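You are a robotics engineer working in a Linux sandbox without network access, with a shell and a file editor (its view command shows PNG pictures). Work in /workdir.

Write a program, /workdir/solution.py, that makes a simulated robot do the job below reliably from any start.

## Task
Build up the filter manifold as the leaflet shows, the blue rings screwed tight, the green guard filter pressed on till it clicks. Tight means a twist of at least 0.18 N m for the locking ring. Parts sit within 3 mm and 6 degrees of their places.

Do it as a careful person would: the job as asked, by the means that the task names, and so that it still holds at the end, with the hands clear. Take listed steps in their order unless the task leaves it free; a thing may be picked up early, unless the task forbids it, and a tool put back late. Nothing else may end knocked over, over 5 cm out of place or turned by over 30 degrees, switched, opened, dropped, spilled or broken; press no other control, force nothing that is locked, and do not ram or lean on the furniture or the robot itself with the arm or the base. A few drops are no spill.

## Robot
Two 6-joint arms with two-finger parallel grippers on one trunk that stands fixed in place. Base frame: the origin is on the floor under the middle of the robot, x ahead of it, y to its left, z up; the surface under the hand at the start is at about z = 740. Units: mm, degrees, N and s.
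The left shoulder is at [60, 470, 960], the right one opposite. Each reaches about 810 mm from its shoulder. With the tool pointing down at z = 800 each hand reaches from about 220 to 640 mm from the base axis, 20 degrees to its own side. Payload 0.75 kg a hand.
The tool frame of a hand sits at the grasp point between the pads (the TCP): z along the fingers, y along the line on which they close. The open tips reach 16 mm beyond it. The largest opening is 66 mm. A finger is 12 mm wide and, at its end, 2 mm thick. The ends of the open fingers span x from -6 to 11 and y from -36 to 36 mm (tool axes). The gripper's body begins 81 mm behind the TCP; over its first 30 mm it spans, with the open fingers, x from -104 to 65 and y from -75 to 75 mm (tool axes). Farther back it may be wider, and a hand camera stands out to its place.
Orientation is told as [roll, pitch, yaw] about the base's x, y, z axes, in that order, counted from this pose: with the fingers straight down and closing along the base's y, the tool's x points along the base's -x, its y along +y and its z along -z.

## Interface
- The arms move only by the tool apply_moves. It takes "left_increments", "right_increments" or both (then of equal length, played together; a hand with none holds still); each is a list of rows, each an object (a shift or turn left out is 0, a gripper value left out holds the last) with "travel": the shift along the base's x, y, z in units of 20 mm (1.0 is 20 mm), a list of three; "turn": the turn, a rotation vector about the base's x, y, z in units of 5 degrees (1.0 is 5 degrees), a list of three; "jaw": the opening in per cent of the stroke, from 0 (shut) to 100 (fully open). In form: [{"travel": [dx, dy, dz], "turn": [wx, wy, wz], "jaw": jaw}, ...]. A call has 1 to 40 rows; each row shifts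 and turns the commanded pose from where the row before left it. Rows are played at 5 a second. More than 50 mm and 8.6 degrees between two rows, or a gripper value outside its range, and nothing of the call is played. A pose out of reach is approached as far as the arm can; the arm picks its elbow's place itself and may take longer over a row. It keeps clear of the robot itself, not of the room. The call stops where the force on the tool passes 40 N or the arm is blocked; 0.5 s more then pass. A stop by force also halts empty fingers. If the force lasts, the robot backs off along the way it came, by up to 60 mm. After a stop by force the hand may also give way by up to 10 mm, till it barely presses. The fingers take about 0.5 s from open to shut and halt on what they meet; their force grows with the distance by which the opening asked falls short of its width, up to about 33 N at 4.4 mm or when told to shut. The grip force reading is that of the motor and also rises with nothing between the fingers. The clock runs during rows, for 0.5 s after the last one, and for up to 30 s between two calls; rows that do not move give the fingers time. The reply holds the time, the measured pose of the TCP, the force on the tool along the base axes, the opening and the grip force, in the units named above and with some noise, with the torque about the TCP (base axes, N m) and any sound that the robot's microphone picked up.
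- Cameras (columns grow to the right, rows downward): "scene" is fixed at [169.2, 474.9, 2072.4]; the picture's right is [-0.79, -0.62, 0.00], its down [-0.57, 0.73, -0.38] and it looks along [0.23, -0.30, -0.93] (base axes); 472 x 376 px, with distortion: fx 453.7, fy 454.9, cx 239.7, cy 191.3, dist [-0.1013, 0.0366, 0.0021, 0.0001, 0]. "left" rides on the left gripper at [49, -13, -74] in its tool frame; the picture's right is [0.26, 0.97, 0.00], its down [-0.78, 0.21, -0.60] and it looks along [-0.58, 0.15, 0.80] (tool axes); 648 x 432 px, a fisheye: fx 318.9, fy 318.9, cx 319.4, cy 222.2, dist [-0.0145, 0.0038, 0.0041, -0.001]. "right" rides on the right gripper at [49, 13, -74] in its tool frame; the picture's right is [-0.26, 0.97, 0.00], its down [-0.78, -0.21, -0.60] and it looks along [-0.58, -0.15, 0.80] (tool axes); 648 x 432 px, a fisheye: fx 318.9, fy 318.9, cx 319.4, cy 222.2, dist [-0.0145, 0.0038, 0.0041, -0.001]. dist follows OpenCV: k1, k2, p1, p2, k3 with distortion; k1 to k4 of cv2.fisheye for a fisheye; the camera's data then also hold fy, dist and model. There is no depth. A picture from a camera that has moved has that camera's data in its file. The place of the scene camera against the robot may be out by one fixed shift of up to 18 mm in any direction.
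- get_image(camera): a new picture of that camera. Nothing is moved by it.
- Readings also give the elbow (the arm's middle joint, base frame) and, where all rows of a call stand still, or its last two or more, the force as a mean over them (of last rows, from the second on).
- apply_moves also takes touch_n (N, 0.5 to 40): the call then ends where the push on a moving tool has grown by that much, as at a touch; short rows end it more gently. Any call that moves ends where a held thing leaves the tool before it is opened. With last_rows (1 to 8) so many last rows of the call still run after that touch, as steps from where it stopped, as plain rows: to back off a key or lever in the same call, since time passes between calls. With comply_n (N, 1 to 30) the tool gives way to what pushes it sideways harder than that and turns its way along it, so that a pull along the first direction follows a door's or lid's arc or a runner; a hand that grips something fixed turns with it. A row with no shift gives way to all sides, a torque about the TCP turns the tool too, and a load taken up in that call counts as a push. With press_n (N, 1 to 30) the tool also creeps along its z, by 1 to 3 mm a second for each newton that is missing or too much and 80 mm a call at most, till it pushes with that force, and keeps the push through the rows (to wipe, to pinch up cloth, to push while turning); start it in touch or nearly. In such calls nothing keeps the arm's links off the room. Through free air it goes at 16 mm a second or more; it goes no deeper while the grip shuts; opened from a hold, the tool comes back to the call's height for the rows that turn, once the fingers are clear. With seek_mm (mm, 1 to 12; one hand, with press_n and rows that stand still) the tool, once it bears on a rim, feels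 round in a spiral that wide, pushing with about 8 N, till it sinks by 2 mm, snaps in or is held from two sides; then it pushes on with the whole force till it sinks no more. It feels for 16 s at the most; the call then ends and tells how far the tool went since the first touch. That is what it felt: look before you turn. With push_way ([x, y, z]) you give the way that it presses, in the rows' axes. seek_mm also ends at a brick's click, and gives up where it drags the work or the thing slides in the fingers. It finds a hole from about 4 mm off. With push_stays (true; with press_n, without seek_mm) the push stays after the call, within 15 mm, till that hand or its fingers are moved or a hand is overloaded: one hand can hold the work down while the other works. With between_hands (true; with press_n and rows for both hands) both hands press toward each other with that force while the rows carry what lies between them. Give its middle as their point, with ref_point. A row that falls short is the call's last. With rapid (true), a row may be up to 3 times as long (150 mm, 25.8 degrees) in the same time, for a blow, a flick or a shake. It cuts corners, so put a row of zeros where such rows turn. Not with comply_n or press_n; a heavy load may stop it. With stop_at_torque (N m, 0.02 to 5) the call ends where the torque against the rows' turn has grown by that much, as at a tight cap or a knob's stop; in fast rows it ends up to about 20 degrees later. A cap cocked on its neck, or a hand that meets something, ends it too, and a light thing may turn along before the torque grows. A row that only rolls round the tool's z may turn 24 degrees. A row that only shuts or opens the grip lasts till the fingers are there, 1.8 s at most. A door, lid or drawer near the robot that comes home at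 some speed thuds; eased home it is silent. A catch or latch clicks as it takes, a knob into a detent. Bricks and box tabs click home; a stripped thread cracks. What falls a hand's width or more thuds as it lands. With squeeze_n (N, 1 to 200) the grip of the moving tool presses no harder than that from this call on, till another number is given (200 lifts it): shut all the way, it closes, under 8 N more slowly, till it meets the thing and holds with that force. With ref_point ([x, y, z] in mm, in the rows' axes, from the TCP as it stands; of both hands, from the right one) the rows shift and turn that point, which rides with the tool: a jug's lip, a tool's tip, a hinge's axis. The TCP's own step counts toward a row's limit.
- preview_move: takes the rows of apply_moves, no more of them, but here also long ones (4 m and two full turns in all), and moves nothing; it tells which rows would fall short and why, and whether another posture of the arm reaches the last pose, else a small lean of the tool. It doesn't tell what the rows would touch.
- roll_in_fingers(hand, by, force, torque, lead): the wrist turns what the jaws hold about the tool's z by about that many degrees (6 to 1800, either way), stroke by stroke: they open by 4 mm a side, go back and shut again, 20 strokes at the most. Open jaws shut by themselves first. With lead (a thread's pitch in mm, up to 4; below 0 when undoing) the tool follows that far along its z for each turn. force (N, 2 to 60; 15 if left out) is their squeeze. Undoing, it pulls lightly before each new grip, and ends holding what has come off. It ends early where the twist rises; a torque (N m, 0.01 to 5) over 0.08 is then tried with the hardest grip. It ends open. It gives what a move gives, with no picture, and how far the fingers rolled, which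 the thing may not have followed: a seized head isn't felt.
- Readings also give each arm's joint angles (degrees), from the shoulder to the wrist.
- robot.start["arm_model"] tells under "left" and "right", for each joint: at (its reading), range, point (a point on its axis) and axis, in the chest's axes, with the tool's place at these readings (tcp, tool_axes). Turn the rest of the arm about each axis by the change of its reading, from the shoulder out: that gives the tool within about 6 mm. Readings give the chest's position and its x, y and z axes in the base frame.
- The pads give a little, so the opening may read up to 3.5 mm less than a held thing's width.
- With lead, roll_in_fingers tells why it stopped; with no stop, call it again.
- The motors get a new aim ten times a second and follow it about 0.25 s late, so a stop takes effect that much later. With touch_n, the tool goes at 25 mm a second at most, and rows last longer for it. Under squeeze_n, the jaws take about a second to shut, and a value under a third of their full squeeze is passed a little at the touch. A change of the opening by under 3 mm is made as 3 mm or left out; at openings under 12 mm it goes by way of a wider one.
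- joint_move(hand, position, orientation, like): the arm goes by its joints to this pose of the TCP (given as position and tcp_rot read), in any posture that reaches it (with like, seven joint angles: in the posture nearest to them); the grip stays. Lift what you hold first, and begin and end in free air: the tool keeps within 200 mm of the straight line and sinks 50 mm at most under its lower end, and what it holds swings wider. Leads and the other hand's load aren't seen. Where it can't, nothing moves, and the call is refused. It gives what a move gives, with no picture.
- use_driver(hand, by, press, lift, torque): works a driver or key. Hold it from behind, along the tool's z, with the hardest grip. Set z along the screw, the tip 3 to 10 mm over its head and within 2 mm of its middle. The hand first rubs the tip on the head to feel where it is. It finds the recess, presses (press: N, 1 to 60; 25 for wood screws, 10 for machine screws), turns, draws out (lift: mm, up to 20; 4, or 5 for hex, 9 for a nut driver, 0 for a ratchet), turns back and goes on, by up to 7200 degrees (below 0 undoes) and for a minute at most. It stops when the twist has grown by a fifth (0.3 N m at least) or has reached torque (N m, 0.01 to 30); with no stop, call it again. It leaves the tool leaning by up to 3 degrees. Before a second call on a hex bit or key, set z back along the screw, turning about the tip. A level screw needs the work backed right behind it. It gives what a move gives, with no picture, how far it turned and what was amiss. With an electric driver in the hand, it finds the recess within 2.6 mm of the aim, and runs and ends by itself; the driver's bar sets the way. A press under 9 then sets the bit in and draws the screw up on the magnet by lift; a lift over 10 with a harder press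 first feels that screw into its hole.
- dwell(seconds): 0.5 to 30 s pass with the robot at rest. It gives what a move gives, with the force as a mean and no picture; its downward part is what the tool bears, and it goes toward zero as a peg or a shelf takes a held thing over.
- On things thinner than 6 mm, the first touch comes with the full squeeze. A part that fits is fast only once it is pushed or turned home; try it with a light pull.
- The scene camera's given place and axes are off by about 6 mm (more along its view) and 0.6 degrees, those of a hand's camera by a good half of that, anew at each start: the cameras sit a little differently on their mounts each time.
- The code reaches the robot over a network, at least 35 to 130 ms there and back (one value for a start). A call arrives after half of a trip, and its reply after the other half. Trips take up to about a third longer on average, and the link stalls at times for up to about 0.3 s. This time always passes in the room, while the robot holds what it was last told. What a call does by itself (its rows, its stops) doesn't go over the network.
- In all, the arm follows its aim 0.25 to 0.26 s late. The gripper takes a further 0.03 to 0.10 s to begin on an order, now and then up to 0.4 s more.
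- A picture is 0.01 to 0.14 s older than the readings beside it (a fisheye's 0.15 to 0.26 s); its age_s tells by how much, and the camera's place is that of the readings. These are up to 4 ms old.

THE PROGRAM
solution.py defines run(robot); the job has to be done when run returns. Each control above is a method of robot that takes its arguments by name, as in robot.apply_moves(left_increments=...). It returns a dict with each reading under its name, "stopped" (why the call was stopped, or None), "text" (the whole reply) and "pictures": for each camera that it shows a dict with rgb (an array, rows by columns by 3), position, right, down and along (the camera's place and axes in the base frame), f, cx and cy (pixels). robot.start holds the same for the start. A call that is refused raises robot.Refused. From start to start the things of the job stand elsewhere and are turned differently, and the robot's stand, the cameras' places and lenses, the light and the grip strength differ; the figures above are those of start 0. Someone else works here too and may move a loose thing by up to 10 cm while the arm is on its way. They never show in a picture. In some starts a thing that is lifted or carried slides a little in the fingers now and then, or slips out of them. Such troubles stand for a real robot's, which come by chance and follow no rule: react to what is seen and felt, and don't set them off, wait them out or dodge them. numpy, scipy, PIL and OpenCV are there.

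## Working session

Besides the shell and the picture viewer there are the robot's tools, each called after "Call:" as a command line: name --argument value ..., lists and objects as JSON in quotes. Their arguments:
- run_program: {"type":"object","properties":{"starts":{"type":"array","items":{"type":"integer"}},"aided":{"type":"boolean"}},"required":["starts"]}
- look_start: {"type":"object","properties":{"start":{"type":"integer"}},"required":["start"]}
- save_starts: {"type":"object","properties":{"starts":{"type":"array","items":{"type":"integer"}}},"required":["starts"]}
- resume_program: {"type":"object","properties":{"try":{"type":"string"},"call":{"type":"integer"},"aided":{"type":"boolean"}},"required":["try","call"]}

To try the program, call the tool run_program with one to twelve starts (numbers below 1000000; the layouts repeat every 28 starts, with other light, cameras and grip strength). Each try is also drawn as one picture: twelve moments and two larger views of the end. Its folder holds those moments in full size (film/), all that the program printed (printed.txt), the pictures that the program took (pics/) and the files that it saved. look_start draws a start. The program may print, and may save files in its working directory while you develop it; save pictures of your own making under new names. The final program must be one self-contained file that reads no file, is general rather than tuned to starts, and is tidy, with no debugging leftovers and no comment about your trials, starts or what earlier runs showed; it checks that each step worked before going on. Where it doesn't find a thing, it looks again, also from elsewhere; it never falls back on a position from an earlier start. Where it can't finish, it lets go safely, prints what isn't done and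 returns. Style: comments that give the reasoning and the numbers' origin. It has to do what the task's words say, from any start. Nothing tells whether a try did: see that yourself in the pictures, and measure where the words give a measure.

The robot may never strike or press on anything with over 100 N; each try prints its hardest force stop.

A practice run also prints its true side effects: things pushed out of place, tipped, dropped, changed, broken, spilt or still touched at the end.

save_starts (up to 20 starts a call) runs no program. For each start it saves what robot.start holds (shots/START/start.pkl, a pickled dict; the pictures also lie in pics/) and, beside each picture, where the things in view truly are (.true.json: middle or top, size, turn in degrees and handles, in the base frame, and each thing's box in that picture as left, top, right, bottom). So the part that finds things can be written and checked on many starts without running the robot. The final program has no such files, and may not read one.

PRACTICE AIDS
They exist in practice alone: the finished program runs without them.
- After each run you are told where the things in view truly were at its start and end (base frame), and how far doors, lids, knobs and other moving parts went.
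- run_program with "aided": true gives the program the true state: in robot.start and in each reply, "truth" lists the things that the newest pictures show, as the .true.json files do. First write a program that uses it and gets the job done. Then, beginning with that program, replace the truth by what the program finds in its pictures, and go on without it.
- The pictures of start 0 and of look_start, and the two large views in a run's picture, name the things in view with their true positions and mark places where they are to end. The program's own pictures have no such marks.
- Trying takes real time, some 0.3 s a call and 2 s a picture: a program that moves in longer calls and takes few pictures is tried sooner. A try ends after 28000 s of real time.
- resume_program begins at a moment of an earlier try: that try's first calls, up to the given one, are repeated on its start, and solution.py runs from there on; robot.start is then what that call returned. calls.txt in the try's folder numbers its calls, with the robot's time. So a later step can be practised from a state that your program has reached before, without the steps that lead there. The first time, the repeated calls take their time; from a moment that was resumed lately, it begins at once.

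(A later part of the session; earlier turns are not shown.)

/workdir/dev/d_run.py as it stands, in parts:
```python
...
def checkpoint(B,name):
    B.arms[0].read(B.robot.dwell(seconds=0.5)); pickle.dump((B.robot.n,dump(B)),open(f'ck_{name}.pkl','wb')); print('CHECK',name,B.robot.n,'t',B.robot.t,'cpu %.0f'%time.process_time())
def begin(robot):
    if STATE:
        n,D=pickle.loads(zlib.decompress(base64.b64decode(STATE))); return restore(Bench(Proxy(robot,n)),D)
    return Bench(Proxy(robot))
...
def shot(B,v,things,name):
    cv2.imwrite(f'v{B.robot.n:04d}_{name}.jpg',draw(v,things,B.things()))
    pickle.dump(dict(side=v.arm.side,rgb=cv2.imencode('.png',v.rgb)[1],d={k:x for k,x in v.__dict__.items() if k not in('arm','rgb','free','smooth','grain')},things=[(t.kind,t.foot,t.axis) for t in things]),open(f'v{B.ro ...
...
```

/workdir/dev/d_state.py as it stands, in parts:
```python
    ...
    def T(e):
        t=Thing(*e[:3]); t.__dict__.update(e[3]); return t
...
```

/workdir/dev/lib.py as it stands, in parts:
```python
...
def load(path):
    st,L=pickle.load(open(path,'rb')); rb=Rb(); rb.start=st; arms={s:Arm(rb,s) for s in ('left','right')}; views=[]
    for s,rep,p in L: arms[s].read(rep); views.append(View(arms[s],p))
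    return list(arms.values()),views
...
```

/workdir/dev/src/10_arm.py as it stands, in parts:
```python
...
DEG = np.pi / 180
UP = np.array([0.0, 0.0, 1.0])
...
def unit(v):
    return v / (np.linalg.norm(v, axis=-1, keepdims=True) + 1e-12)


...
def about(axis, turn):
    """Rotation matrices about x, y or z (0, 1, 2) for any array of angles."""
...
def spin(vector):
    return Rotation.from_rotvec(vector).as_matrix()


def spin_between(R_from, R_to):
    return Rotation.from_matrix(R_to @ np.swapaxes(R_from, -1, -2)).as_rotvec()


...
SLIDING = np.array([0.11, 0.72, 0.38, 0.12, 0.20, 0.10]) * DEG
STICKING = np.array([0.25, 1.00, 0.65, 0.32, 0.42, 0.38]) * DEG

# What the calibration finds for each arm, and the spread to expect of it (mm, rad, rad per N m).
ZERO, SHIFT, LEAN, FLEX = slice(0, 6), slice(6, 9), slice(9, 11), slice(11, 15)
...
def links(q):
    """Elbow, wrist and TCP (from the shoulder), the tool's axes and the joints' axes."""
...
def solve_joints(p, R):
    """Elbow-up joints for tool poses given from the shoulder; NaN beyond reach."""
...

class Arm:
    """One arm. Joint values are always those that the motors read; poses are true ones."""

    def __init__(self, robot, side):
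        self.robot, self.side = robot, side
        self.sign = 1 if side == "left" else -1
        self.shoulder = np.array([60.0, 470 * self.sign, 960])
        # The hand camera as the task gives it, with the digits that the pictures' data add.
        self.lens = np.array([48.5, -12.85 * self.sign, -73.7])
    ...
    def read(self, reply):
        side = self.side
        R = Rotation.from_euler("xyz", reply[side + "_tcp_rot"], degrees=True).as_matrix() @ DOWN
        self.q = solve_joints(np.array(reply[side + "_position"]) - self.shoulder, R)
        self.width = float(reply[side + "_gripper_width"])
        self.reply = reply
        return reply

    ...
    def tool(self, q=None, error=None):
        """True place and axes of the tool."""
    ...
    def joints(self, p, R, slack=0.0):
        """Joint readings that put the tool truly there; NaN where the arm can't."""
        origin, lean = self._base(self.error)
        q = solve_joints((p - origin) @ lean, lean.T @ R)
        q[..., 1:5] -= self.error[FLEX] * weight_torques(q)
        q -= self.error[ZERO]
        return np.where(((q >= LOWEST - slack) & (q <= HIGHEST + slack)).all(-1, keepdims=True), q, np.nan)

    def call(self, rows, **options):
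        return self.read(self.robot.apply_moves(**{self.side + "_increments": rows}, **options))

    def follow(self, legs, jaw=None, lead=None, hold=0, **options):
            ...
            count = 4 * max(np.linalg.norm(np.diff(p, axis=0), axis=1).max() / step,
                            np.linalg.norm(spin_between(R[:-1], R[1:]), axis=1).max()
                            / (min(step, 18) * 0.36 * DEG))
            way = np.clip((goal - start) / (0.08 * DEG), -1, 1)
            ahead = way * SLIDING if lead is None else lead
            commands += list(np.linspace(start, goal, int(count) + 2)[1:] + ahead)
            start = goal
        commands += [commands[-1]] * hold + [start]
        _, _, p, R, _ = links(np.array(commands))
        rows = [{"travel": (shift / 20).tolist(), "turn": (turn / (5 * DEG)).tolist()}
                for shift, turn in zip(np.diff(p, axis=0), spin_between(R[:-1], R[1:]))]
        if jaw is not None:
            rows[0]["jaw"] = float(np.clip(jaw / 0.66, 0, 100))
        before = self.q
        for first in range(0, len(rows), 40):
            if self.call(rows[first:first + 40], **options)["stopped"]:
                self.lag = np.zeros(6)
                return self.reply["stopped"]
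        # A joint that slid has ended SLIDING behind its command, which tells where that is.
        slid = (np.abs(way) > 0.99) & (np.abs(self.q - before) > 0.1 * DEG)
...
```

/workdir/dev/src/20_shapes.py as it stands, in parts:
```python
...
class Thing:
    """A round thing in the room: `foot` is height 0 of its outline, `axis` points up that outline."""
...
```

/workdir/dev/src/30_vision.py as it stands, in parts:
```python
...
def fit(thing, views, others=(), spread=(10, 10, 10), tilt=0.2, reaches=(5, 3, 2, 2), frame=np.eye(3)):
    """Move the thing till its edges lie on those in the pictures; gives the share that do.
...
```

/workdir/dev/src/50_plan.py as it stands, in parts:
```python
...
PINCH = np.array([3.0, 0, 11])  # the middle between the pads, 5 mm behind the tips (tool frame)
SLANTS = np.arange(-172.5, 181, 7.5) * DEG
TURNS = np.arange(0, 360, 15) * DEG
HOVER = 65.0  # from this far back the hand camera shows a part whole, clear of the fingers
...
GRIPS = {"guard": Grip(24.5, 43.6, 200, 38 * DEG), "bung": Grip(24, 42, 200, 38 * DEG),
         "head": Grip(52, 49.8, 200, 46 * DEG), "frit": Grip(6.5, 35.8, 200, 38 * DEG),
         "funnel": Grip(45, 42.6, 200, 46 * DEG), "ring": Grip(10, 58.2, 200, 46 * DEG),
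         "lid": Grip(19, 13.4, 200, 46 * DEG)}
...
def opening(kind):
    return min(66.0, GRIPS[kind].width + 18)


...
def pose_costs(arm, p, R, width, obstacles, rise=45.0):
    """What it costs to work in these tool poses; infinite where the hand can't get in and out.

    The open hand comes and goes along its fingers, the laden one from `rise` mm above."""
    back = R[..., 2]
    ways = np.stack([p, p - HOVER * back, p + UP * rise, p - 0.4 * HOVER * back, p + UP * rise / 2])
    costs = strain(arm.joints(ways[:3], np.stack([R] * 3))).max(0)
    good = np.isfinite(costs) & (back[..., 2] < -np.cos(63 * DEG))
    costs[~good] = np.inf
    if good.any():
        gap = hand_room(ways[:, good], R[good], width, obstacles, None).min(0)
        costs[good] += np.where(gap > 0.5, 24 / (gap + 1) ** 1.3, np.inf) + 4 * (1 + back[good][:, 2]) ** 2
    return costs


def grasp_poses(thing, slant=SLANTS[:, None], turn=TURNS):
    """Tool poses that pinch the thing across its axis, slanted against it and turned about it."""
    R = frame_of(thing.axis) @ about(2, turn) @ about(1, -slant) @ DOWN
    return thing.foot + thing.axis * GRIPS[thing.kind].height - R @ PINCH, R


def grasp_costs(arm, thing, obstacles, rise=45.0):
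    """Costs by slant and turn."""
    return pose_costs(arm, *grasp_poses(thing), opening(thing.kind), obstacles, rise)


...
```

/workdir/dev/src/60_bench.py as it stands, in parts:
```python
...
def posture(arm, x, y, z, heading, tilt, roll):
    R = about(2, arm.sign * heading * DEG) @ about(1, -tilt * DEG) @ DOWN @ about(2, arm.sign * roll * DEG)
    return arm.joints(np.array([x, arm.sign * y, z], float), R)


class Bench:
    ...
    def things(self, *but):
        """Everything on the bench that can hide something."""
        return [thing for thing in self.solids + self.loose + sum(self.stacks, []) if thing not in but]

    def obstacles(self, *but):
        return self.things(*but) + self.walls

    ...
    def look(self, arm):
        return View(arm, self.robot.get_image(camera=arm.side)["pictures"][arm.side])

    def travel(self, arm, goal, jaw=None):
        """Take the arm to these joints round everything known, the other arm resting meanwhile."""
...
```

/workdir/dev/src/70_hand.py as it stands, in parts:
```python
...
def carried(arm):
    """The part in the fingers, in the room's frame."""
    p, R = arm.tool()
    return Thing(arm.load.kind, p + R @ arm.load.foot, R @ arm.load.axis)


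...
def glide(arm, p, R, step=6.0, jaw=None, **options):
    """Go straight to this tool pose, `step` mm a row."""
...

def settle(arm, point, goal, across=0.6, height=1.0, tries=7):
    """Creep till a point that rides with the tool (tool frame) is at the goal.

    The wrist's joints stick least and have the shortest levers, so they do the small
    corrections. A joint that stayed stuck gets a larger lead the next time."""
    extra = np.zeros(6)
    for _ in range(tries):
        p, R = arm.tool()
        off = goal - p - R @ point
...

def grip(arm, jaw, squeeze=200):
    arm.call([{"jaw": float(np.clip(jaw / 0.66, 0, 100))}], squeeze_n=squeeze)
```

```bash
cd /workdir; cat dev/x_common.py; cat dev/build.py dev/d_run.py dev/d_state.py dev/vs.py dev/lib.py dev/t_a.py
```

```text
def choose(B,thing,seat,arm,rise=45.):
    a=grasp_costs(arm,thing,B.obstacles(thing)); goal=Thing(thing.kind,seat)
    b=grasp_costs(arm,goal,B.obstacles(thing),rise); b[np.abs(SLANTS)>GRIPS[thing.kind].slant]=np.inf
    i=(a.min(1)+b.min(1)+(SLANTS/(30*DEG))**2).argmin(); print(thing.kind,thing.foot,arm.side,'slant',SLANTS[i]/DEG,'turn',TURNS[a[i].argmin()]/DEG,TURNS[b[i].argmin()]/DEG,a[i].min(),b[i].min())
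    return SLANTS[i],TURNS[a[i].argmin()],TURNS[b[i].argmin()]
def pick(B,arm,thing,slant,turn):
    p,R=grasp_poses(thing,slant,turn)
    B.travel(arm,arm.joints(p-HOVER*R[:,2],R),jaw=opening(thing.kind))
    v=B.look(arm); f0=thing.foot.copy(); fit(thing,[v],B.things(),spread=(4,4,.5),tilt=.01,reaches=(6,4,2,2)); print('  hover fit',thing.foot-f0,'%.2f'%thing.score); shot(B,v,[thing],thing.kind+'_hover')
    p,R=grasp_poses(thing,slant,turn)
    glide(arm,p+UP*1.5,R,step=10); settle(arm,PINCH,p+R@PINCH,across=1.2,height=1.0)
    tell(arm,'open'); grip(arm,0,GRIPS[thing.kind].squeeze); tell(arm,'shut')
    hold(arm,thing); arm.load.foot[1]-= (arm.load.foot+arm.load.axis*GRIPS[thing.kind].height)[1]; B.loose.remove(thing)
    p,R=arm.tool(); glide(arm,p+UP*45,R,step=10); tell(arm,'lifted'); inspect(B,arm)
def inspect(B,arm,name='held'):
    v=B.look(arm); t=carried(arm); old=arm.load
    fit(t,[v],(),spread=(3,.5,3),tilt=(.02,.15,.02),frame=arm.tool()[1],reaches=(8,5,3,2,2)); hold(arm,t)
    print('  in hand: foot',arm.load.foot,'d',arm.load.foot-old.foot,'axis d',(arm.load.axis-old.axis)/DEG,'%.2f'%t.score); shot(B,v,[t],t.kind+'_'+name); return v
def over(arm,foot,turn=None):
    """tool pose that stands the load upright at foot"""
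    t=carried(arm); p,R=arm.tool(); R=spin(np.cross(t.axis,UP))@R
    if turn is not None:
        y=R[:,1]; R=about(2,turn+np.pi/2-np.arctan2(y[1],y[0]))@R
    return foot-R@arm.load.foot,R
def bring(B,arm,stack,seat,turn,depth):
    i=np.argmin(np.abs(SLANTS-0)); y=grasp_poses(Thing('ring',seat),0.,turn)[1][:,1]; turn=np.arctan2(y[1],y[0])-np.pi/2
    R=about(2,turn)@ (lambda Rn:about(2,np.pi/2-np.arctan2(Rn[1,1],Rn[0,1]))@Rn)(spin(np.cross(arm.load.axis@arm.tool()[1].T,UP))@arm.tool()[1]) if 0 else None
    a=arm.load.axis; yy=unit(np.array([0,1.,0])-a*a[1]); Rl=np.array([np.cross(yy,a),yy,a]); R=about(2,turn)@Rl
    p=seat-R@arm.load.foot
    B.travel(arm,arm.joints(p+UP*(depth+22),R)); v=inspect(B,arm,'over')
    top=stack[-1]; f0=top.foot.copy(); c=Thing(top.kind,top.foot,top.axis); fit(c,[v],B.things(top)+[carried(arm)],spread=(1.5,1.5,.3),tilt=.001,reaches=(4,3,2)); print('  target d',c.foot-f0,'%.2f'%c.score)
    shot(B,v,[carried(arm),c],'target'); seat=seat+(c.foot-f0)*(1,1,0)
    p,R=over(arm,seat+UP*(depth+4)); glide(arm,p,R,step=5); settle(arm,arm.load.foot,seat+UP*(depth+3),across=.6,height=1.5)
    return seat
def release(B,arm,stack,seat):
    t=carried(arm); print('  foot-seat',t.foot-seat,'axis',t.axis/DEG); grip(arm,opening(t.kind)); arm.load=None; tell(arm,'released')
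    p,R=arm.tool(); glide(arm,p-R[:,2]*HOVER,R,step=10); print('  retreat err',arm.tool()[0]-(p-R[:,2]*HOVER)); v=B.look(arm); t.axis=UP
    fit(t,[v],B.things(),spread=(1,1,6),tilt=.05,reaches=(6,4,2,2)); print('  placed foot-seat',t.foot-seat,'axis',t.axis/DEG,'%.2f'%t.score); stack.append(t); shot(B,v,stack,t.kind+'_placed')
def nearest(B,kind,xy): return min([t for t in B.loose if t.kind==kind],key=lambda t:np.linalg.norm(t.foot[:2]-xy))
def push(arm,n,seek=None,rows=5):
    o=dict(seek_mm=seek) if seek else {}
    arm.call([{}]*rows,press_n=n,push_way=[0,0,-1],**o); arm.lag*=0; tell(arm,f'push {n} {seek}'); print('     foot',carried(arm).foot,'t',arm.reply['time'])
"""build.py main.py [checkpoint.pkl] | build.py final"""
import sys,glob,base64,zlib,pickle
D='/workdir/dev/'
parts=[open(f).read() for f in sorted(glob.glob(D+'src/[0-9]*.py'))]
if sys.argv[1]!='final':
    state=''
    if len(sys.argv)>2:
        raw=open(sys.argv[2],'rb').read(); state=base64.b64encode(zlib.compress(raw)).decode(); print('call',pickle.loads(raw)[0])
    parts+=[f'STATE={state!r}',open(D+'d_state.py').read(),open(D+'d_run.py').read(),open(D+sys.argv[1]).read()]
open('/workdir/solution.py','w').write('\n\n'.join(p.rstrip('\n')+'\n' for p in parts))
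np.set_printoptions(precision=1,suppress=True,linewidth=200)
class Proxy:
    def __init__(s,robot,n=0): s.r=robot; s.n=n; s.start=robot.start; s.Refused=robot.Refused; s.t=0
    def __getattr__(s,k):
        f=getattr(s.r,k)
        def g(**kw):
            rep=f(**kw); s.n+=1; s.t=rep.get('time',s.t); return rep
        return g
def checkpoint(B,name):
    B.arms[0].read(B.robot.dwell(seconds=0.5)); pickle.dump((B.robot.n,dump(B)),open(f'ck_{name}.pkl','wb')); print('CHECK',name,B.robot.n,'t',B.robot.t,'cpu %.0f'%time.process_time())
def begin(robot):
    if STATE:
        n,D=pickle.loads(zlib.decompress(base64.b64decode(STATE))); return restore(Bench(Proxy(robot,n)),D)
    return Bench(Proxy(robot))
def draw(v,things=(),others=(),s=2):
    im=cv2.resize(v.rgb[...,::-1],None,fx=s,fy=s,interpolation=cv2.INTER_CUBIC)
    for t in things:
        m=v.match(t,list(things)+list(others),2)
        if m:
            for u in v.project(m[0]): cv2.circle(im,tuple(np.round(((u+.5)*s-.5)*16).astype(int)),12,(0,255,255) if t.kind not in('lid','frit','funnel') else (255,0,255),-1,shift=4)
    return im[::-1,::-1].copy()
def shot(B,v,things,name):
    cv2.imwrite(f'v{B.robot.n:04d}_{name}.jpg',draw(v,things,B.things()))
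    pickle.dump(dict(side=v.arm.side,rgb=cv2.imencode('.png',v.rgb)[1],d={k:x for k,x in v.__dict__.items() if k not in('arm','rgb','free','smooth','grain')},things=[(t.kind,t.foot,t.axis) for t in things]),open(f'v{B.robot.n:04d}_{name}.pkl','wb'))
def tell(arm,tag=''):
    r=arm.reply; s=arm.side; txt=r['text']; i=txt.find('time:')
    print('  ',tag,'p',arm.tool()[0],'F',np.array(r[s+'_contact_force']),'T',r[s+'_ft_torque'],'w',arm.width,r[s+'_gripper_force'],r['stopped'],{k:v for k,v in r.items() if not k.startswith(('left','right','chest','text','time','pictures','stopped','truth'))},txt[:i].replace('\n',' ')[:400])
import pickle,time,base64,zlib
def dump(B):
    T=lambda t:(t.kind,t.foot,t.axis,{k:v for k,v in t.__dict__.items() if k not in('shape',)})
    return dict(arms=[{k:(T(v) if isinstance(v,Thing) else v) for k,v in a.__dict__.items() if k not in('robot','reply')} for a in B.arms],solids=[b.corners for b in B.solids],walls=[b.corners for b in B.walls],
        stacks=[[T(t) for t in s] for s in B.stacks],loose=[T(t) for t in B.loose],origin=B.origin,frame=B.frame,working=None if B.working is None else B.arms.index(B.working))
def restore(B,D):
    def T(e):
        t=Thing(*e[:3]); t.__dict__.update(e[3]); return t
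    for a,d in zip(B.arms,D['arms']):
        a.__dict__.update(d)
        if a.load is not None: a.load=T(a.load)
    B.solids=[Block(c) for c in D['solids']]; B.walls=[Block(c) for c in D['walls']]; B.stacks=[[T(t) for t in s] for s in D['stacks']]; B.loose=[T(t) for t in D['loose']]
    B.origin,B.frame=D['origin'],D['frame']; B.working=None if D['working'] is None else B.arms[D['working']]
    return B
import sys,glob,cv2,numpy as np
d=sys.argv[1]; fs=[f for f in sorted(glob.glob(f'/workdir/runs/{d}*/v*.jpg')) if len(sys.argv)<3 or any(a in f for a in sys.argv[2].split(','))]
if len(sys.argv)>3: fs=eval('fs['+sys.argv[3]+']')
ims=[]
for f in fs:
    im=cv2.imread(f)[200:864,290:1010]; im=cv2.resize(im,None,fx=.6,fy=.6,interpolation=cv2.INTER_AREA); cv2.putText(im,f.split('/')[-1][1:-4],(3,14),0,.5,(0,255,0),1); ims.append(im)
n=min(4,len(ims)); ims+=[ims[0]*0]*(-len(ims)%n); cv2.imwrite('/tmp/a.png',np.vstack([np.hstack(ims[i:i+n]) for i in range(0,len(ims),n)]))
import glob,pickle,time,sys,json,os
for f in sorted(glob.glob('/workdir/dev/src/[0-9]*.py')): exec(compile(open(f).read(),f,'exec'))
np.set_printoptions(precision=2,suppress=True,linewidth=200)
class Rb: pass
def load(path):
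    st,L=pickle.load(open(path,'rb')); rb=Rb(); rb.start=st; arms={s:Arm(rb,s) for s in ('left','right')}; views=[]
    for s,rep,p in L: arms[s].read(rep); views.append(View(arms[s],p))
    return list(arms.values()),views
def truth(k):
    T={}
    for f in glob.glob(f'/workdir/shots/{k%28}/pics/*.true.json'):
        for e in json.load(open(f))['things']: T[tuple(e['centre'])]=e
    return [(e['name'].split()[-1].replace('disc','frit'),np.array(e['centre']),e.get('tilt')) for e in T.values()]
def draw(v,things=(),s=1,blocks=(),flip=True):
    im=cv2.resize(v.rgb[...,::-1],None,fx=s,fy=s,interpolation=cv2.INTER_CUBIC)
    def dots(U,col):
        for u in U: cv2.circle(im,tuple(np.round(((u+.5)*s-.5)*16).astype(int)),10,col,-1,shift=4)
    for t in things:
        m=v.match(t,list(things)+list(blocks),2)
        if m: dots(v.project(m[0]),(0,255,255) if t.kind not in('lid','frit','funnel') else (255,0,255))
    for b in blocks:
        c=b.corners; on=np.abs(c@b.planes[:,:3].T+b.planes[:,3])<.05
        for i in range(len(c)):
            for j in range(i):
                if (on[i]&on[j]).sum()>=2:
                    X=np.linspace(c[i],c[j],int(np.linalg.norm(c[i]-c[j])/3)+2); X=X[v.shows(X)]; dots(v.project(X),(0,255,0))
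    return im[::-1,::-1].copy() if flip else im
def sheet(ims,n,path='/tmp/a.png'):
    ims=list(ims); ims+=[ims[0]*0]*(-len(ims)%n); cv2.imwrite(path,np.vstack([np.hstack(ims[i:i+n]) for i in range(0,len(ims),n)]))
def loadcal(k,name='cal'):
    arms,views=load(f'/workdir/runs/011_start{k}/log.pkl'); E,S=pickle.load(open(f'/tmp/{name}{k}.pkl','rb'))[:2]
    for a,(e,x) in zip(arms,E): a.error,a.expected=e,x
    for v,s in zip(views,S): v.slack=s; v.place()
    return arms,views
exec(open('/workdir/dev/d_state.py').read())
import os,socket
def run(robot):
    print(os.cpu_count(),socket.gethostname(),os.getcwd(),os.path.exists('/workdir/dev'),cv2.getNumThreads())
    B=begin(robot); LOG=[]; look=B.look
    def look2(arm):
        pic=B.robot.get_image(camera=arm.side)['pictures'][arm.side]; LOG.append((arm.side,arm.reply,pic)); return View(arm,pic)
    B.look=look2
    views=B.survey()
    pickle.dump((robot.start,LOG),open('log.pkl','wb'))
    print(B.missing(),B.origin); checkpoint(B,'survey')
```

View /workdir/start0/pics/000_scene.png

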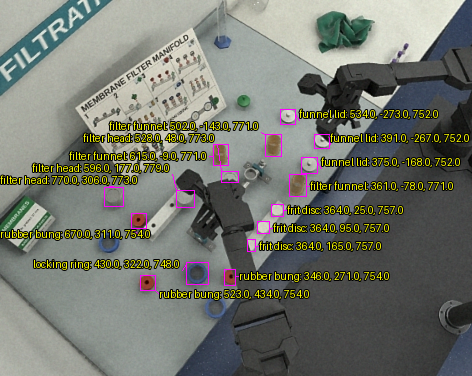

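```bash
cd /workdir; cat > /tmp/x.py <<'EOF'
def run(robot):
    B=begin(robot); rng=np.random.default_rng(0)
    arm=B.arms[0]
    def row(d): return {"travel":(np.array(d)/20).tolist()}
    for pose in [(480,190,900,-30,0,0),(480,0,900,-48,28,0),(480,100,900,40,25,0)]:
        B.travel(arm,posture(arm,*pose))
        w=links(arm.q)[1]; side=unit(np.cross(UP,w)); rad=np.cross(side,UP); F=np.array([rad,side,UP])
        arm.call([row(-5*UP)]*4)
        p0=arm.tool()[0]; q0=arm.q
        for name,back,fw,hold in (('A',7,1,0),('B',8,3,0),('C',10,8,0)):
            c=0; res=[]
            for k in range(8):
                t=rng.uniform(-1.5,1.5)
                arm.call([row(side*(t-c-back)),{}]+[row(side*back/fw)]*fw+[{}]*hold); c=t
                d=F@(arm.tool()[0]-p0); res.append([d[1]-t,d[0],d[2],(arm.q[0]-q0[0])*np.linalg.norm(w[:2])-t])
            arm.call([row(-side*c)])
            print(pose,name); print(np.array(res).T.round(1))
        # hops
        res=[]; c=np.zeros(3)
        for k in range(8):
            t=rng.uniform(-1.5,1.5,3)*(1,1,0)
            arm.call([row((t-c-(0,8,0))@F/2+UP*15)]*2+[{}]+[row(np.array([0,8,-30])@F/5)]*5); c=t
            res.append(F@(arm.tool()[0]-p0)-t)
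        print('hop'); print(np.array(res).T.round(1)); arm.lag*=0
EOF
cat dev/x_common.py /tmp/x.py > dev/t_x.py; python3 dev/build.py t_x.py runs/012_start0/ck_survey.pkl
```

```text
call 52
```

Call:
resume_program --try "012_start0" --call 52

```text
start 0: the program ran to its end; ended at 322 s after 111 calls; force stops 0; side effects: none; picture: runs/018_start0/film.png
truly, at the start (base frame, mm): rubber bung middle [670.0, 311.0, 754.0], turned 127.0 degrees; filter head middle [770.0, 306.0, 773.0], turned -19.0 degrees; frit disc middle [364.0, 165.0, 757.0], turned -90.0 degrees; filter funnel middle [615.0, -9.0, 771.0], turned 128.0 degrees; funnel lid middle [534.0, -273.0, 752.0], turned -50.0 degrees; rubber bung middle [523.0, 434.0, 754.0], turned -124.0 degrees; filter head middle [528.0, 48.0, 773.0], turned 162.0 degrees; frit disc middle [364.0, 95.0, 757.0], turned -90.0 degrees; filter funnel middle [502.0, -143.0, 771.0], turned 122.0 degrees; funnel lid middle [375.0, -168.0, 752.0], turned -68.0 degrees; rubber bung middle [346.0, 271.0, 754.0], turned -153.0 degrees; filter head middle [596.0, 177.0, 779.0], turned -140.0 degrees; frit disc middle [364.0, 25.0, 757.0], turned -90.0 degrees; filter funnel middle [361.0, -78.0, 771.0], turned 122.0 degrees; funnel lid middle [391.0, -267.0, 752.0], turned -102.0 degrees; locking ring middle [430.0, 322.0, 748.0], turned 24.0 degrees
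truly, at the end (base frame, mm): rubber bung middle [670.0, 311.0, 754.0], turned 127.0 degrees; filter head middle [770.0, 306.0, 773.0], turned -19.0 degrees; frit disc middle [364.0, 165.0, 757.0], turned -90.0 degrees; filter funnel middle [615.0, -9.0, 771.0], turned 128.0 degrees; funnel lid middle [534.0, -273.0, 752.0], turned -50.0 degrees; rubber bung middle [523.0, 434.0, 754.0], turned -124.0 degrees; filter head middle [528.0, 48.0, 773.0], turned 162.0 degrees; frit disc middle [364.0, 95.0, 757.0], turned -90.0 degrees; filter funnel middle [502.0, -143.0, 771.0], turned 122.0 degrees; funnel lid middle [375.0, -168.0, 752.0], turned -68.0 degrees; rubber bung middle [346.0, 271.0, 754.0], turned -153.0 degrees; filter head middle [596.0, 177.0, 779.0], turned -140.0 degrees; frit disc middle [364.0, 25.0, 757.0], turned -90.0 degrees; filter funnel middle [361.0, -78.0, 771.0], turned 122.0 degrees; funnel lid middle [391.0, -267.0, 752.0], turned -102.0 degrees; locking ring middle [430.0, 322.0, 748.0], turned 24.0 degrees
(480, 190, 900, -30, 0, 0) A
[[-0.7 -0.5 -0.5 -0.8 -0.9 -1.7 -0.6 -0.4]
 [-0.5 -0.7 -0.7 -0.5 -0.5 -1.1 -1.5 -1.3]
 [-2.2 -2.7 -2.9 -4.4 -4.8 -5.  -5.3 -5.5]
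 [-0.7 -0.5 -0.4 -1.1 -1.2 -2.  -0.9 -0.7]]
(480, 190, 900, -30, 0, 0) B
[[-0.2 -1.3 -1.5 -1.9 -1.6 -1.7 -1.9 -2. ]
 [-1.3 -1.3 -1.4 -1.6 -1.5 -2.  -2.  -1.9]
 [-5.6 -5.7 -6.1 -6.3 -6.2 -6.8 -6.6 -6.6]
 [-0.5 -1.6 -1.7 -2.1 -1.9 -1.9 -2.2 -2.2]]
(480, 190, 900, -30, 0, 0) C
[[-1.9 -1.4  0.2 -0.8  0.5  0.3 -0.1  2. ]
 [-2.  -2.1 -2.2 -2.1 -2.4 -2.1 -1.5 -1.9]
 [-6.8 -6.8 -6.8 -6.9 -7.3 -6.6 -7.2 -7. ]
 [-2.1 -1.7 -0.  -1.4 -0.1 -0.3 -0.7  1.3]]
hop
[[ 0.  -0.2  1.1  0.9  1.3  0.7  1.3  2.1]
 [ 0.9  0.9  0.3  1.   0.2  1.   1.   1.8]
 [-1.  -1.9 -0.6 -1.6 -1.9 -1.2 -1.4 -1.2]]
(480, 0, 900, -48, 28, 0) A
[[-0.3 -0.3 -0.3 -0.2 -0.9 -1.5  0.2  0.4]
 [-0.3 -0.6 -0.6 -1.2 -1.3 -2.2 -1.9 -2. ]
 [-1.1 -3.3 -3.4 -4.5 -4.8 -5.9 -5.9 -6.1]
 [-0.4 -0.5 -0.5 -0.2 -1.  -1.4  0.1  0.3]]
(480, 0, 900, -48, 28, 0) B
[[ 0.   1.   1.3  0.1  1.1  0.7  0.4  1.3]
 [-1.2 -1.3 -1.1 -0.3 -0.7 -0.9 -1.2 -1.2]
 [-4.5 -4.8 -4.6 -3.3 -4.  -4.9 -5.4 -5.4]
 [-0.1  0.8  1.2 -0.   0.9  0.7  0.3  1.1]]
(480, 0, 900, -48, 28, 0) C
[[ 1.  -0.3 -1.  -0.9 -0.3 -1.1 -0.7 -2.9]
 [-0.3 -0.2 -0.2 -0.  -0.3 -0.1  0.6  0.5]
 [-4.8 -5.1 -4.7 -4.5 -4.8 -4.9 -4.3 -4.3]
 [ 1.  -0.3 -1.  -0.9 -0.3 -1.1 -0.7 -2.9]]
hop
[[ 3.   1.8  2.   1.5  1.2  3.   1.8  1.7]
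 [-2.1 -2.2 -2.3 -2.3 -1.  -1.8 -0.3 -0.1]
 [-0.2 -1.6  0.8 -3.1 -3.5  1.3 -2.2 -2.7]]
(480, 100, 900, 40, 25, 0) A
[[-2.2 -2.3 -2.  -2.  -1.2 -1.6 -1.9 -2.1]
 [-1.2 -1.7 -2.2 -2.3 -1.8 -1.6 -1.8 -1.6]
 [-2.8 -5.  -5.1 -5.1 -5.1 -4.3 -4.2 -5.4]
 [-2.2 -2.3 -2.  -2.  -1.2 -1.9 -1.9 -2.1]]
(480, 100, 900, 40, 25, 0) B
[[-1.6 -2.5 -0.9 -1.9 -1.7 -2.8 -2.9 -3.5]
 [-1.2 -1.7 -1.6 -1.6 -1.7 -1.8 -1.8 -1.1]
 [-4.7 -4.7 -5.1 -5.2 -5.8 -5.9 -6.5 -4.8]
 [-1.9 -2.8 -1.2 -2.2 -2.  -3.1 -3.2 -3.7]]
(480, 100, 900, 40, 25, 0) C
[[ -3.3  -2.4  -4.4  -4.   -5.1  -4.6  -6.1  -6. ]
 [ -2.3  -2.8  -2.8  -2.4  -2.3  -3.2  -2.7  -2.8]
 [ -9.6  -9.2  -9.1  -9.1  -9.8 -10.  -10.3  -9.2]
 [ -3.6  -2.7  -4.7  -4.3  -5.4  -4.9  -6.4  -6.3]]
hop
[[-2.6 -1.4 -0.5 -1.3  0.4 -1.6 -0.3 -0. ]
 [-5.6 -7.2 -5.4 -6.4 -5.8 -6.2 -7.4 -6.8]
 [-9.4 -5.9 -1.4 -6.9 -0.8 -7.  -1.9 -3.5]]
```

```bash
cd /workdir; python3 - <<'EOF'
import re
s=open('dev/src/10_arm.py').read()
s=s.rstrip('\n')+'''

    def nudge(self, *ways, **options):
        """Shift the tool by these ways, one a row, without turning it.

        Rows that turn make the wrist's joints hop by 0.3 degrees, a millimetre at the tips."""
        _, _, p, R, _ = links(self.q + self.lag)
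        slopes = self.tool(solve_joints(p + np.eye(3), R))[0] - self.tool(solve_joints(p, R))[0]
        shifts = np.array(ways) @ np.linalg.inv(slopes)
        stopped = self.call([{"travel": (shift / 20).tolist()} for shift in shifts], **options)["stopped"]
        self.lag = np.nan_to_num(solve_joints(p + shifts.sum(0), R) - self.q) * (not stopped)
        return stopped

    def at(self, point):
        """Where a point is that rides with the tool."""
        p, R = self.tool()
        return p + R @ point

    def ahead(self, point):
        """How far the command is ahead of such a point."""
        p, R = self.tool(self.q + self.lag)
        return p + R @ point - self.at(point)

    def sideways(self):
        """The way that the waist moves the hand."""
        return np.array([-np.sin(self.q[0]), np.cos(self.q[0]), 0])
'''
s=s.replace('''STICKING = np.array([0.25, 1.00, 0.65, 0.32, 0.42, 0.38]) * DEG
''','''STICKING = np.array([0.25, 1.00, 0.65, 0.32, 0.42, 0.38]) * DEG
STIFFNESS = np.array([65.0, 190, 230, 35, 85, 10])  # N m per rad, from pushing on the bench
''')
open('dev/src/10_arm.py','w').write(s)
s=open('dev/src/50_plan.py').read()
s=s.replace("np.where(gap > 0.5, 24 / (gap + 1) ** 1.3, np.inf)","np.where(gap > 0.5, 24 / (np.abs(gap) + 1) ** 1.3, np.inf)")
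open('dev/src/50_plan.py','w').write(s)
s=open('dev/src/70_hand.py').read()
a=s.index('def settle'); b=s.index('def grip')
s=s[:a]+'''def sink(arm, point, goal, step=5.0):
    """One stroke down to the goal, the command leading by the joints' friction."""
    way = goal - arm.at(point)
    p, R = arm.tool()
    ways = np.sign(arm.joints(p - UP, R, slack=1) - arm.q)
    p1, R1 = arm.tool(arm.q + ways * SLIDING)
    trailing = (p1 + R1 @ point - arm.at(point))[2]
    way[2] += trailing - arm.ahead(point)[2]
    count = int(abs(way[2]) / step) + 1
    arm.nudge(*[way / count] * count)


def centre(arm, point, goal, within):
    """Swing the waist till the point is in line with the goal.

    The waist can't creep: it jumps by 1.5 mm. After a run-up it lands within 0.5 mm."""
    side = arm.sideways()
    lead = 1.0 - arm.ahead(point) @ side
    for _ in range(4):
        off = (goal - arm.at(point)) @ side
        if abs(off) < within:
            break
        arm.nudge(side * (off + lead - 7), 0 * side, side * 7)
        lead = 0


def press(arm, point, goal, force):
    """Push straight down toward the goal: each joint is told to go as much further as it will yield."""
    p, R = arm.tool()
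    q = arm.joints(goal - R @ point, R, slack=1)
    p1, R1 = arm.tool(q + np.eye(6) * 1e-4)
    torques = -force * (p1 + R1 @ point - goal)[:, 2] / 1e-4 / 1000
    lead = torques / STIFFNESS + np.clip(torques / 0.3, -1, 1) * SLIDING
    arm.steer(q + lead, 4)


'''+s[b:]
open('dev/src/70_hand.py','w').write(s)
s=open('dev/src/10_arm.py').read()
s=s.replace('''    def nudge(''','''    def steer(self, command, step, **options):
        """Take the command itself to these joints, whatever the arm does."""
        start = self.q + self.lag
        count = int(np.linalg.norm(links(command)[2] - links(start)[2]) / step) + 2
        stopped = self.call(rows_of(np.linspace(start, command, count)), **options)["stopped"]
        self.lag = (command - self.q) * (not stopped)
        return stopped

    def nudge(''')
s=s.replace('''        _, _, p, R, _ = links(np.array(commands))
        rows = [{"travel": (shift / 20).tolist(), "turn": (turn / (5 * DEG)).tolist()}
                for shift, turn in zip(np.diff(p, axis=0), spin_between(R[:-1], R[1:]))]
''','''        rows = rows_of(np.array(commands))
''')
s=s.replace('''class Arm:''','''def rows_of(commands):
    """The rows that take the command from each of these joint sets to the next."""
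    _, _, p, R, _ = links(commands)
    return [{"travel": (shift / 20).tolist(), "turn": (turn / (5 * DEG)).tolist()}
            for shift, turn in zip(np.diff(p, axis=0), spin_between(R[:-1], R[1:]))]


class Arm:''')
open('dev/src/10_arm.py','w').write(s)
EOF
cat > dev/x_common.py <<'EOF'
def choose(B,thing,seat,arm,rise=45.):
    a=grasp_costs(arm,thing,B.obstacles(thing)); goal=Thing(thing.kind,seat)
    b=grasp_costs(arm,goal,B.obstacles(thing),rise); b[np.abs(SLANTS)>GRIPS[thing.kind].slant]=np.inf
    i=(a.min(1)+b.min(1)+(SLANTS/(30*DEG))**2).argmin(); print(thing.kind,thing.foot,arm.side,'slant',SLANTS[i]/DEG,'turn',TURNS[a[i].argmin()]/DEG,TURNS[b[i].argmin()]/DEG,a[i].min(),b[i].min())
    return SLANTS[i],TURNS[a[i].argmin()],TURNS[b[i].argmin()]
def rel(arm,d):
    s=arm.sideways(); return np.array([d@np.cross(s,UP),d@s,d[2]])
def pick(B,arm,thing,slant,turn):
    p,R=grasp_poses(thing,slant,turn)
    B.travel(arm,arm.joints(p-HOVER*R[:,2],R),jaw=opening(thing.kind))
    v=B.look(arm); f0=thing.foot.copy(); fit(thing,[v],B.things(),spread=(4,4,.5),tilt=.01,reaches=(6,4,2,2)); print('  hover fit',thing.foot-f0,'%.2f'%thing.score); shot(B,v,[thing],thing.kind+'_hover')
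    p,R=grasp_poses(thing,slant,turn); goal=p+R@PINCH
    glide(arm,p+UP*6,R,step=10); print('  pick',rel(arm,arm.at(PINCH)-goal),end='')
    for _ in range(3):
        if arm.at(PINCH)[2]-goal[2]<1.5: break
        sink(arm,PINCH,goal+UP*.5); print(rel(arm,arm.at(PINCH)-goal),end='')
    grip(arm,0,GRIPS[thing.kind].squeeze); print(' shut',rel(arm,arm.at(PINCH)-goal),arm.width)
    hold(arm,thing); arm.load.foot[1]-= (arm.load.foot+arm.load.axis*GRIPS[thing.kind].height)[1]; B.loose.remove(thing)
    p,R=arm.tool(); glide(arm,p+UP*45,R,step=10); inspect(B,arm)
def inspect(B,arm,name='held'):
    v=B.look(arm); t=carried(arm); old=arm.load
    fit(t,[v],(),spread=(3,.5,3),tilt=(.02,.15,.02),frame=arm.tool()[1],reaches=(8,5,3,2,2)); hold(arm,t)
    print('  in hand',name,': foot',arm.load.foot,'d',arm.load.foot-old.foot,'axis d',(arm.load.axis-old.axis)/DEG,'%.2f'%t.score,'w',arm.width); shot(B,v,[t],t.kind+'_'+name); return v
def over(arm,foot,turn=None):
    t=carried(arm); p,R=arm.tool(); R=spin(np.cross(t.axis,UP))@R
    return foot-R@arm.load.foot,R
def bring(B,arm,stack,seat,turn,depth):
    y=grasp_poses(Thing('ring',seat),0.,turn)[1][:,1]; turn=np.arctan2(y[1],y[0])-np.pi/2
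    a=arm.load.axis; yy=unit(np.array([0,1.,0])-a*a[1]); Rl=np.array([np.cross(yy,a),yy,a]); R=about(2,turn)@Rl
    p=seat-R@arm.load.foot
    B.travel(arm,arm.joints(p+UP*(depth+28),R)); v=inspect(B,arm,'over')
    top=stack[-1]; f0=top.foot.copy(); c=Thing(top.kind,top.foot,top.axis); fit(c,[v],B.things(top)+[carried(arm)],spread=(1.5,1.5,.3),tilt=.001,reaches=(4,3,2)); print('  target d',c.foot-f0,'%.2f'%c.score)
    shot(B,v,[carried(arm),c],'target'); seat=seat+(c.foot-f0)*(1,1,0)
    p,R=over(arm,seat+UP*(depth+14)); glide(arm,p,R,step=5)
    return seat
def enter(arm,seat,depth,clear=3.):
    f=arm.load.foot; rim=seat+UP*depth; e=lambda:rel(arm,arm.at(f)-rim)
    for k in range(6):
        print('  peck',e(),end=''); centre(arm,f,rim,.4); print(' c',e(),end='')
        sink(arm,f,rim+UP*4); print(' s',e(),end='')
        if abs(e()[1])>.5 and e()[2]>2: centre(arm,f,rim,.4); print(' c',e(),end='')
        for j in range(3):
            sink(arm,f,rim-UP*(clear+1)); print(' s',e(),'%.0f'%arm.ahead(f)[2],end='')
            if e()[2]<-clear+.5: print(' in'); return True
        print(' blocked')
        arm.nudge(*[UP*(18-arm.ahead(f)[2])/3]*3)
    return False
def release(B,arm,stack,seat):
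    arm.steer(arm.q,8)
    t=carried(arm); print('  relaxed foot-seat',t.foot-seat,'axis',t.axis/DEG); grip(arm,opening(t.kind)); arm.load=None; print('  opened',arm.tool()[0])
    p,R=arm.tool(); glide(arm,p-R[:,2]*HOVER,R,step=10); v=B.look(arm); t.axis=UP
    fit(t,[v],B.things(),spread=(1,1,6),tilt=.05,reaches=(6,4,2,2)); print('  placed foot-seat',t.foot-seat,'axis',t.axis/DEG,'%.2f'%t.score); stack.append(t); shot(B,v,stack,t.kind+'_placed')
def nearest(B,kind,xy): return min([t for t in B.loose if t.kind==kind],key=lambda t:np.linalg.norm(t.foot[:2]-xy))
def push(arm,seat,forces):
    f=arm.load.foot
    for n in forces:
        here=arm.at(f); press(arm,f,np.r_[seat[:2],here[2]],n); r=arm.reply; txt=r['text']
        print('  push',n,rel(arm,arm.at(f)-seat),'F',rel(arm,np.array(r[arm.side+'_contact_force'])),'axis',carried(arm).axis[:2]/DEG,r['stopped'],txt[:txt.find('time:')].replace('\n',' ')[:200],{k:v for k,v in r.items() if not k.startswith(('left','right','chest','text','time','pictures','stopped','truth'))})
EOF
cat > /tmp/x.py <<'EOF'
def run(robot):
    B=begin(robot); L,Rt=B.arms
    print([(t.kind,t.foot.round().tolist()) for t in B.loose])
    g=nearest(B,'guard',(0,0)); st=B.stacks[3]; seat=st[0].foot+UP*45.2
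    s,t1,t2=choose(B,g,seat,Rt); pick(B,Rt,g,s,t1); seat=bring(B,Rt,st,seat,t2,12.3)
    if enter(Rt,seat,12.3): push(Rt,seat,(3,6,9,12,15,18,21,24,27,30))
    inspect(B,Rt,'pushed'); release(B,Rt,st,seat)
    b=nearest(B,'bung',(346,271)); st=B.stacks[1]; seat=st[0].foot+UP*44.3
    GRIPS['bung']=GRIPS['bung']._replace(squeeze=16)
    s,t1,t2=choose(B,b,seat,L); pick(B,L,b,s,t1); seat=bring(B,L,st,seat,t2,17)
    if enter(L,seat,17): push(L,seat,(3,6,9,12,15,18,21,24,27,30))
    inspect(B,L,'pushed'); release(B,L,st,seat); checkpoint(B,'bung')
    b=nearest(B,'head',(528,48)); seat=st[1].foot+UP*(28-30)
    s,t1,t2=choose(B,b,seat,L); pick(B,L,b,s,t1); seat=bring(B,L,st,seat,t2,30)
    if enter(L,seat,30): push(L,seat,(3,6,9,12,15,18,21,24,27,30))
    inspect(B,L,'pushed'); release(B,L,st,seat); checkpoint(B,'head')
EOF
cat dev/x_common.py /tmp/x.py > dev/t_x.py; python3 dev/build.py t_x.py runs/012_start0/ck_survey.pkl
```

```text
call 52
```

Call:
resume_program --try "012_start0" --call 52

```text
start 0: the program ran to its end; ended at 293 s after 124 calls; force stops 7, the hardest at 43 N; side effects: none; picture: runs/019_start0/film.png
truly, at the start (base frame, mm): rubber bung middle [670.0, 311.0, 754.0], turned 127.0 degrees; filter head middle [770.0, 306.0, 773.0], turned -19.0 degrees; frit disc middle [364.0, 165.0, 757.0], turned -90.0 degrees; filter funnel middle [615.0, -9.0, 771.0], turned 128.0 degrees; funnel lid middle [534.0, -273.0, 752.0], turned -50.0 degrees; rubber bung middle [523.0, 434.0, 754.0], turned -124.0 degrees; filter head middle [528.0, 48.0, 773.0], turned 162.0 degrees; frit disc middle [364.0, 95.0, 757.0], turned -90.0 degrees; filter funnel middle [502.0, -143.0, 771.0], turned 122.0 degrees; funnel lid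 middle [375.0, -168.0, 752.0], turned -68.0 degrees; rubber bung middle [346.0, 271.0, 754.0], turned -153.0 degrees; filter head middle [596.0, 177.0, 779.0], turned -140.0 degrees; frit disc middle [364.0, 25.0, 757.0], turned -90.0 degrees; filter funnel middle [361.0, -78.0, 771.0], turned 122.0 degrees; funnel lid middle [391.0, -267.0, 752.0], turned -102.0 degrees; locking ring middle [430.0, 322.0, 748.0], turned 24.0 degrees
truly, at the end (base frame, mm): rubber bung middle [670.0, 311.0, 754.0], turned 127.0 degrees; filter head middle [770.0, 306.0, 773.0], turned -19.0 degrees; frit disc middle [364.0, 165.0, 757.0], turned -90.0 degrees; filter funnel middle [615.0, -9.0, 771.0], turned 128.0 degrees; funnel lid middle [534.0, -273.0, 752.0], turned -50.0 degrees; rubber bung middle [523.0, 434.0, 754.0], turned -124.0 degrees; filter head middle [489.0, 95.0, 817.0], turned 143.0 degrees; frit disc middle [364.0, 95.0, 757.0], turned -90.0 degrees; filter funnel middle [502.0, -143.0, 771.0], turned 122.0 degrees; funnel lid middle [374.0, -168.0, 752.0], turned -69.0 degrees; rubber bung middle [489.0, 94.0, 800.0], turned -173.0 degrees; filter head middle [596.0, 177.0, 779.0], turned -140.0 degrees; frit disc middle [364.0, 25.0, 757.0], turned -90.0 degrees; filter funnel middle [361.0, -78.0, 771.0], turned 122.0 degrees; funnel lid middle [390.0, -272.0, 752.0], turned -100.0 degrees; locking ring middle [430.0, 322.0, 748.0], turned 24.0 degrees
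e hardest at 43 N'}
  push 30 [1.6 0.3 4.7] F [1.8 0.5 3.5] axis [-2.2  2.6] stopped in row 18 (left hand): the force on the tool passed its limit at 40 N (the readings are from after the stop); the commanded pose is now the measured one  {'stops so far': '7, the hardest at 43 N'}
  in hand pushed : foot [ 3.9  0.4 30.9] d [-1.   0.2  0.7] axis d [ 1.4 -0.2 -0.1] 0.49 w 37.8
  relaxed foot-seat [ 2.4 -1.5  4.2] axis [-3.4  3.4 57.1]
  opened [489.2  91.7 819.8]
  placed foot-seat [ 2.  -1.1  4.6] axis [ 0.9 -1.3 57.3] 0.25
CHECK bung 142 t 251.0 cpu 3
head [525.8  43.6 740.1] left slant 22.5 turn 315.0 315.0 1.9007419446896021 0.5021546557171432
  hover fit [ 0.6 -0.1 -0.2] 0.77
  pick [-0.3 -1.2  5. ][ 0.8 -0.7 -5.5] shut [ 1.6  0.5 -5.4] 48.8
  in hand held : foot [23.2  0.4 52.7] d [ 0.5  0.6 -0.6] axis d [ 0.2 -0.5 -0.1] 0.63 w 48.8
  in hand over : foot [23.   0.2 52.6] d [-0.2 -0.2 -0.1] axis d [ 0.2  0.1 -0.1] 0.62 w 48.8
  target d [-0.1 -0.1  0.1] 0.24
  peck [ 2.3 -1.1 24.4] c [ 3.9 -0.1 24.6] s [1.4 0.4 7. ] s [-0.1 -0.  -1.3] -12 s [-0.4 -0.3 -2.3] -11 s [-0.9 -0.2 -3.1] -10 in
  push 3 [-3.2 -0.3 22.9] F [ 0.5 -0.3  2.1] axis [-0.9  0.3] None  {'stops so far': '7, the hardest at 43 N'}
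  push 6 [-4.4 -0.4 15.3] F [-4.  -0.6  2.2] axis [-0.6 -0.4] None  {'stops so far': '7, the hardest at 43 N'}
  push 9 [-6.   0.2  5. ] F [-1.1 -1.4  5.5] axis [-0.3 -1.5] None  {'stops so far': '7, the hardest at 43 N'}
  push 12 [-6.   0.6 -2.3] F [-4.4 -1.8 14.1] axis [ 0.1 -2.7] None  {'stops so far': '7, the hardest at 43 N'}
  push 15 [-5.6  1.  -2.3] F [-9.7 -1.6 23.1] axis [-0.1 -3.4] None  {'stops so far': '7, the hardest at 43 N'}
  push 18 [-5.6  1.3 -2.3] F [-9.9 -2.5 26.5] axis [-0.4 -4.2] None  {'stops so far': '7, the hardest at 43 N'}
  push 21 [-5.6  1.9 -2.6] F [-5.  -1.4 28.3] axis [-0.8 -4.9] None  {'stops so far': '7, the hardest at 43 N'}
  push 24 [-5.2  2.5 -3.2] F [-6.8 -1.8 32.5] axis [-1.2 -5.5] None  {'stops so far': '7, the hardest at 43 N'}
  push 27 [-5.2  3.2 -3.4] F [-8.8 -2.3 34.5] axis [-1.6 -6. ] None  {'stops so far': '7, the hardest at 43 N'}
  push 30 [-6.8  4.7 -6.3] F [-7.9 -1.7 36.4] axis [-1.9 -6.9] None  {'stops so far': '7, the hardest at 43 N'}
  in hand pushed : foot [22.2  0.6 52.8] d [-0.8  0.3  0.2] axis d [ 0.7  0.2 -0.3] 0.21 w 49.2
  relaxed foot-seat [-2.1  6.4 -6.4] axis [-1.4 -5.4 57. ]
  opened [486.6  91.  837.3]
  placed foot-seat [-2.1  6.4 -6.8] axis [ 0.2 -0.4 57.3] 0.22
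CHECK head 176 t 293.0 cpu 4
```

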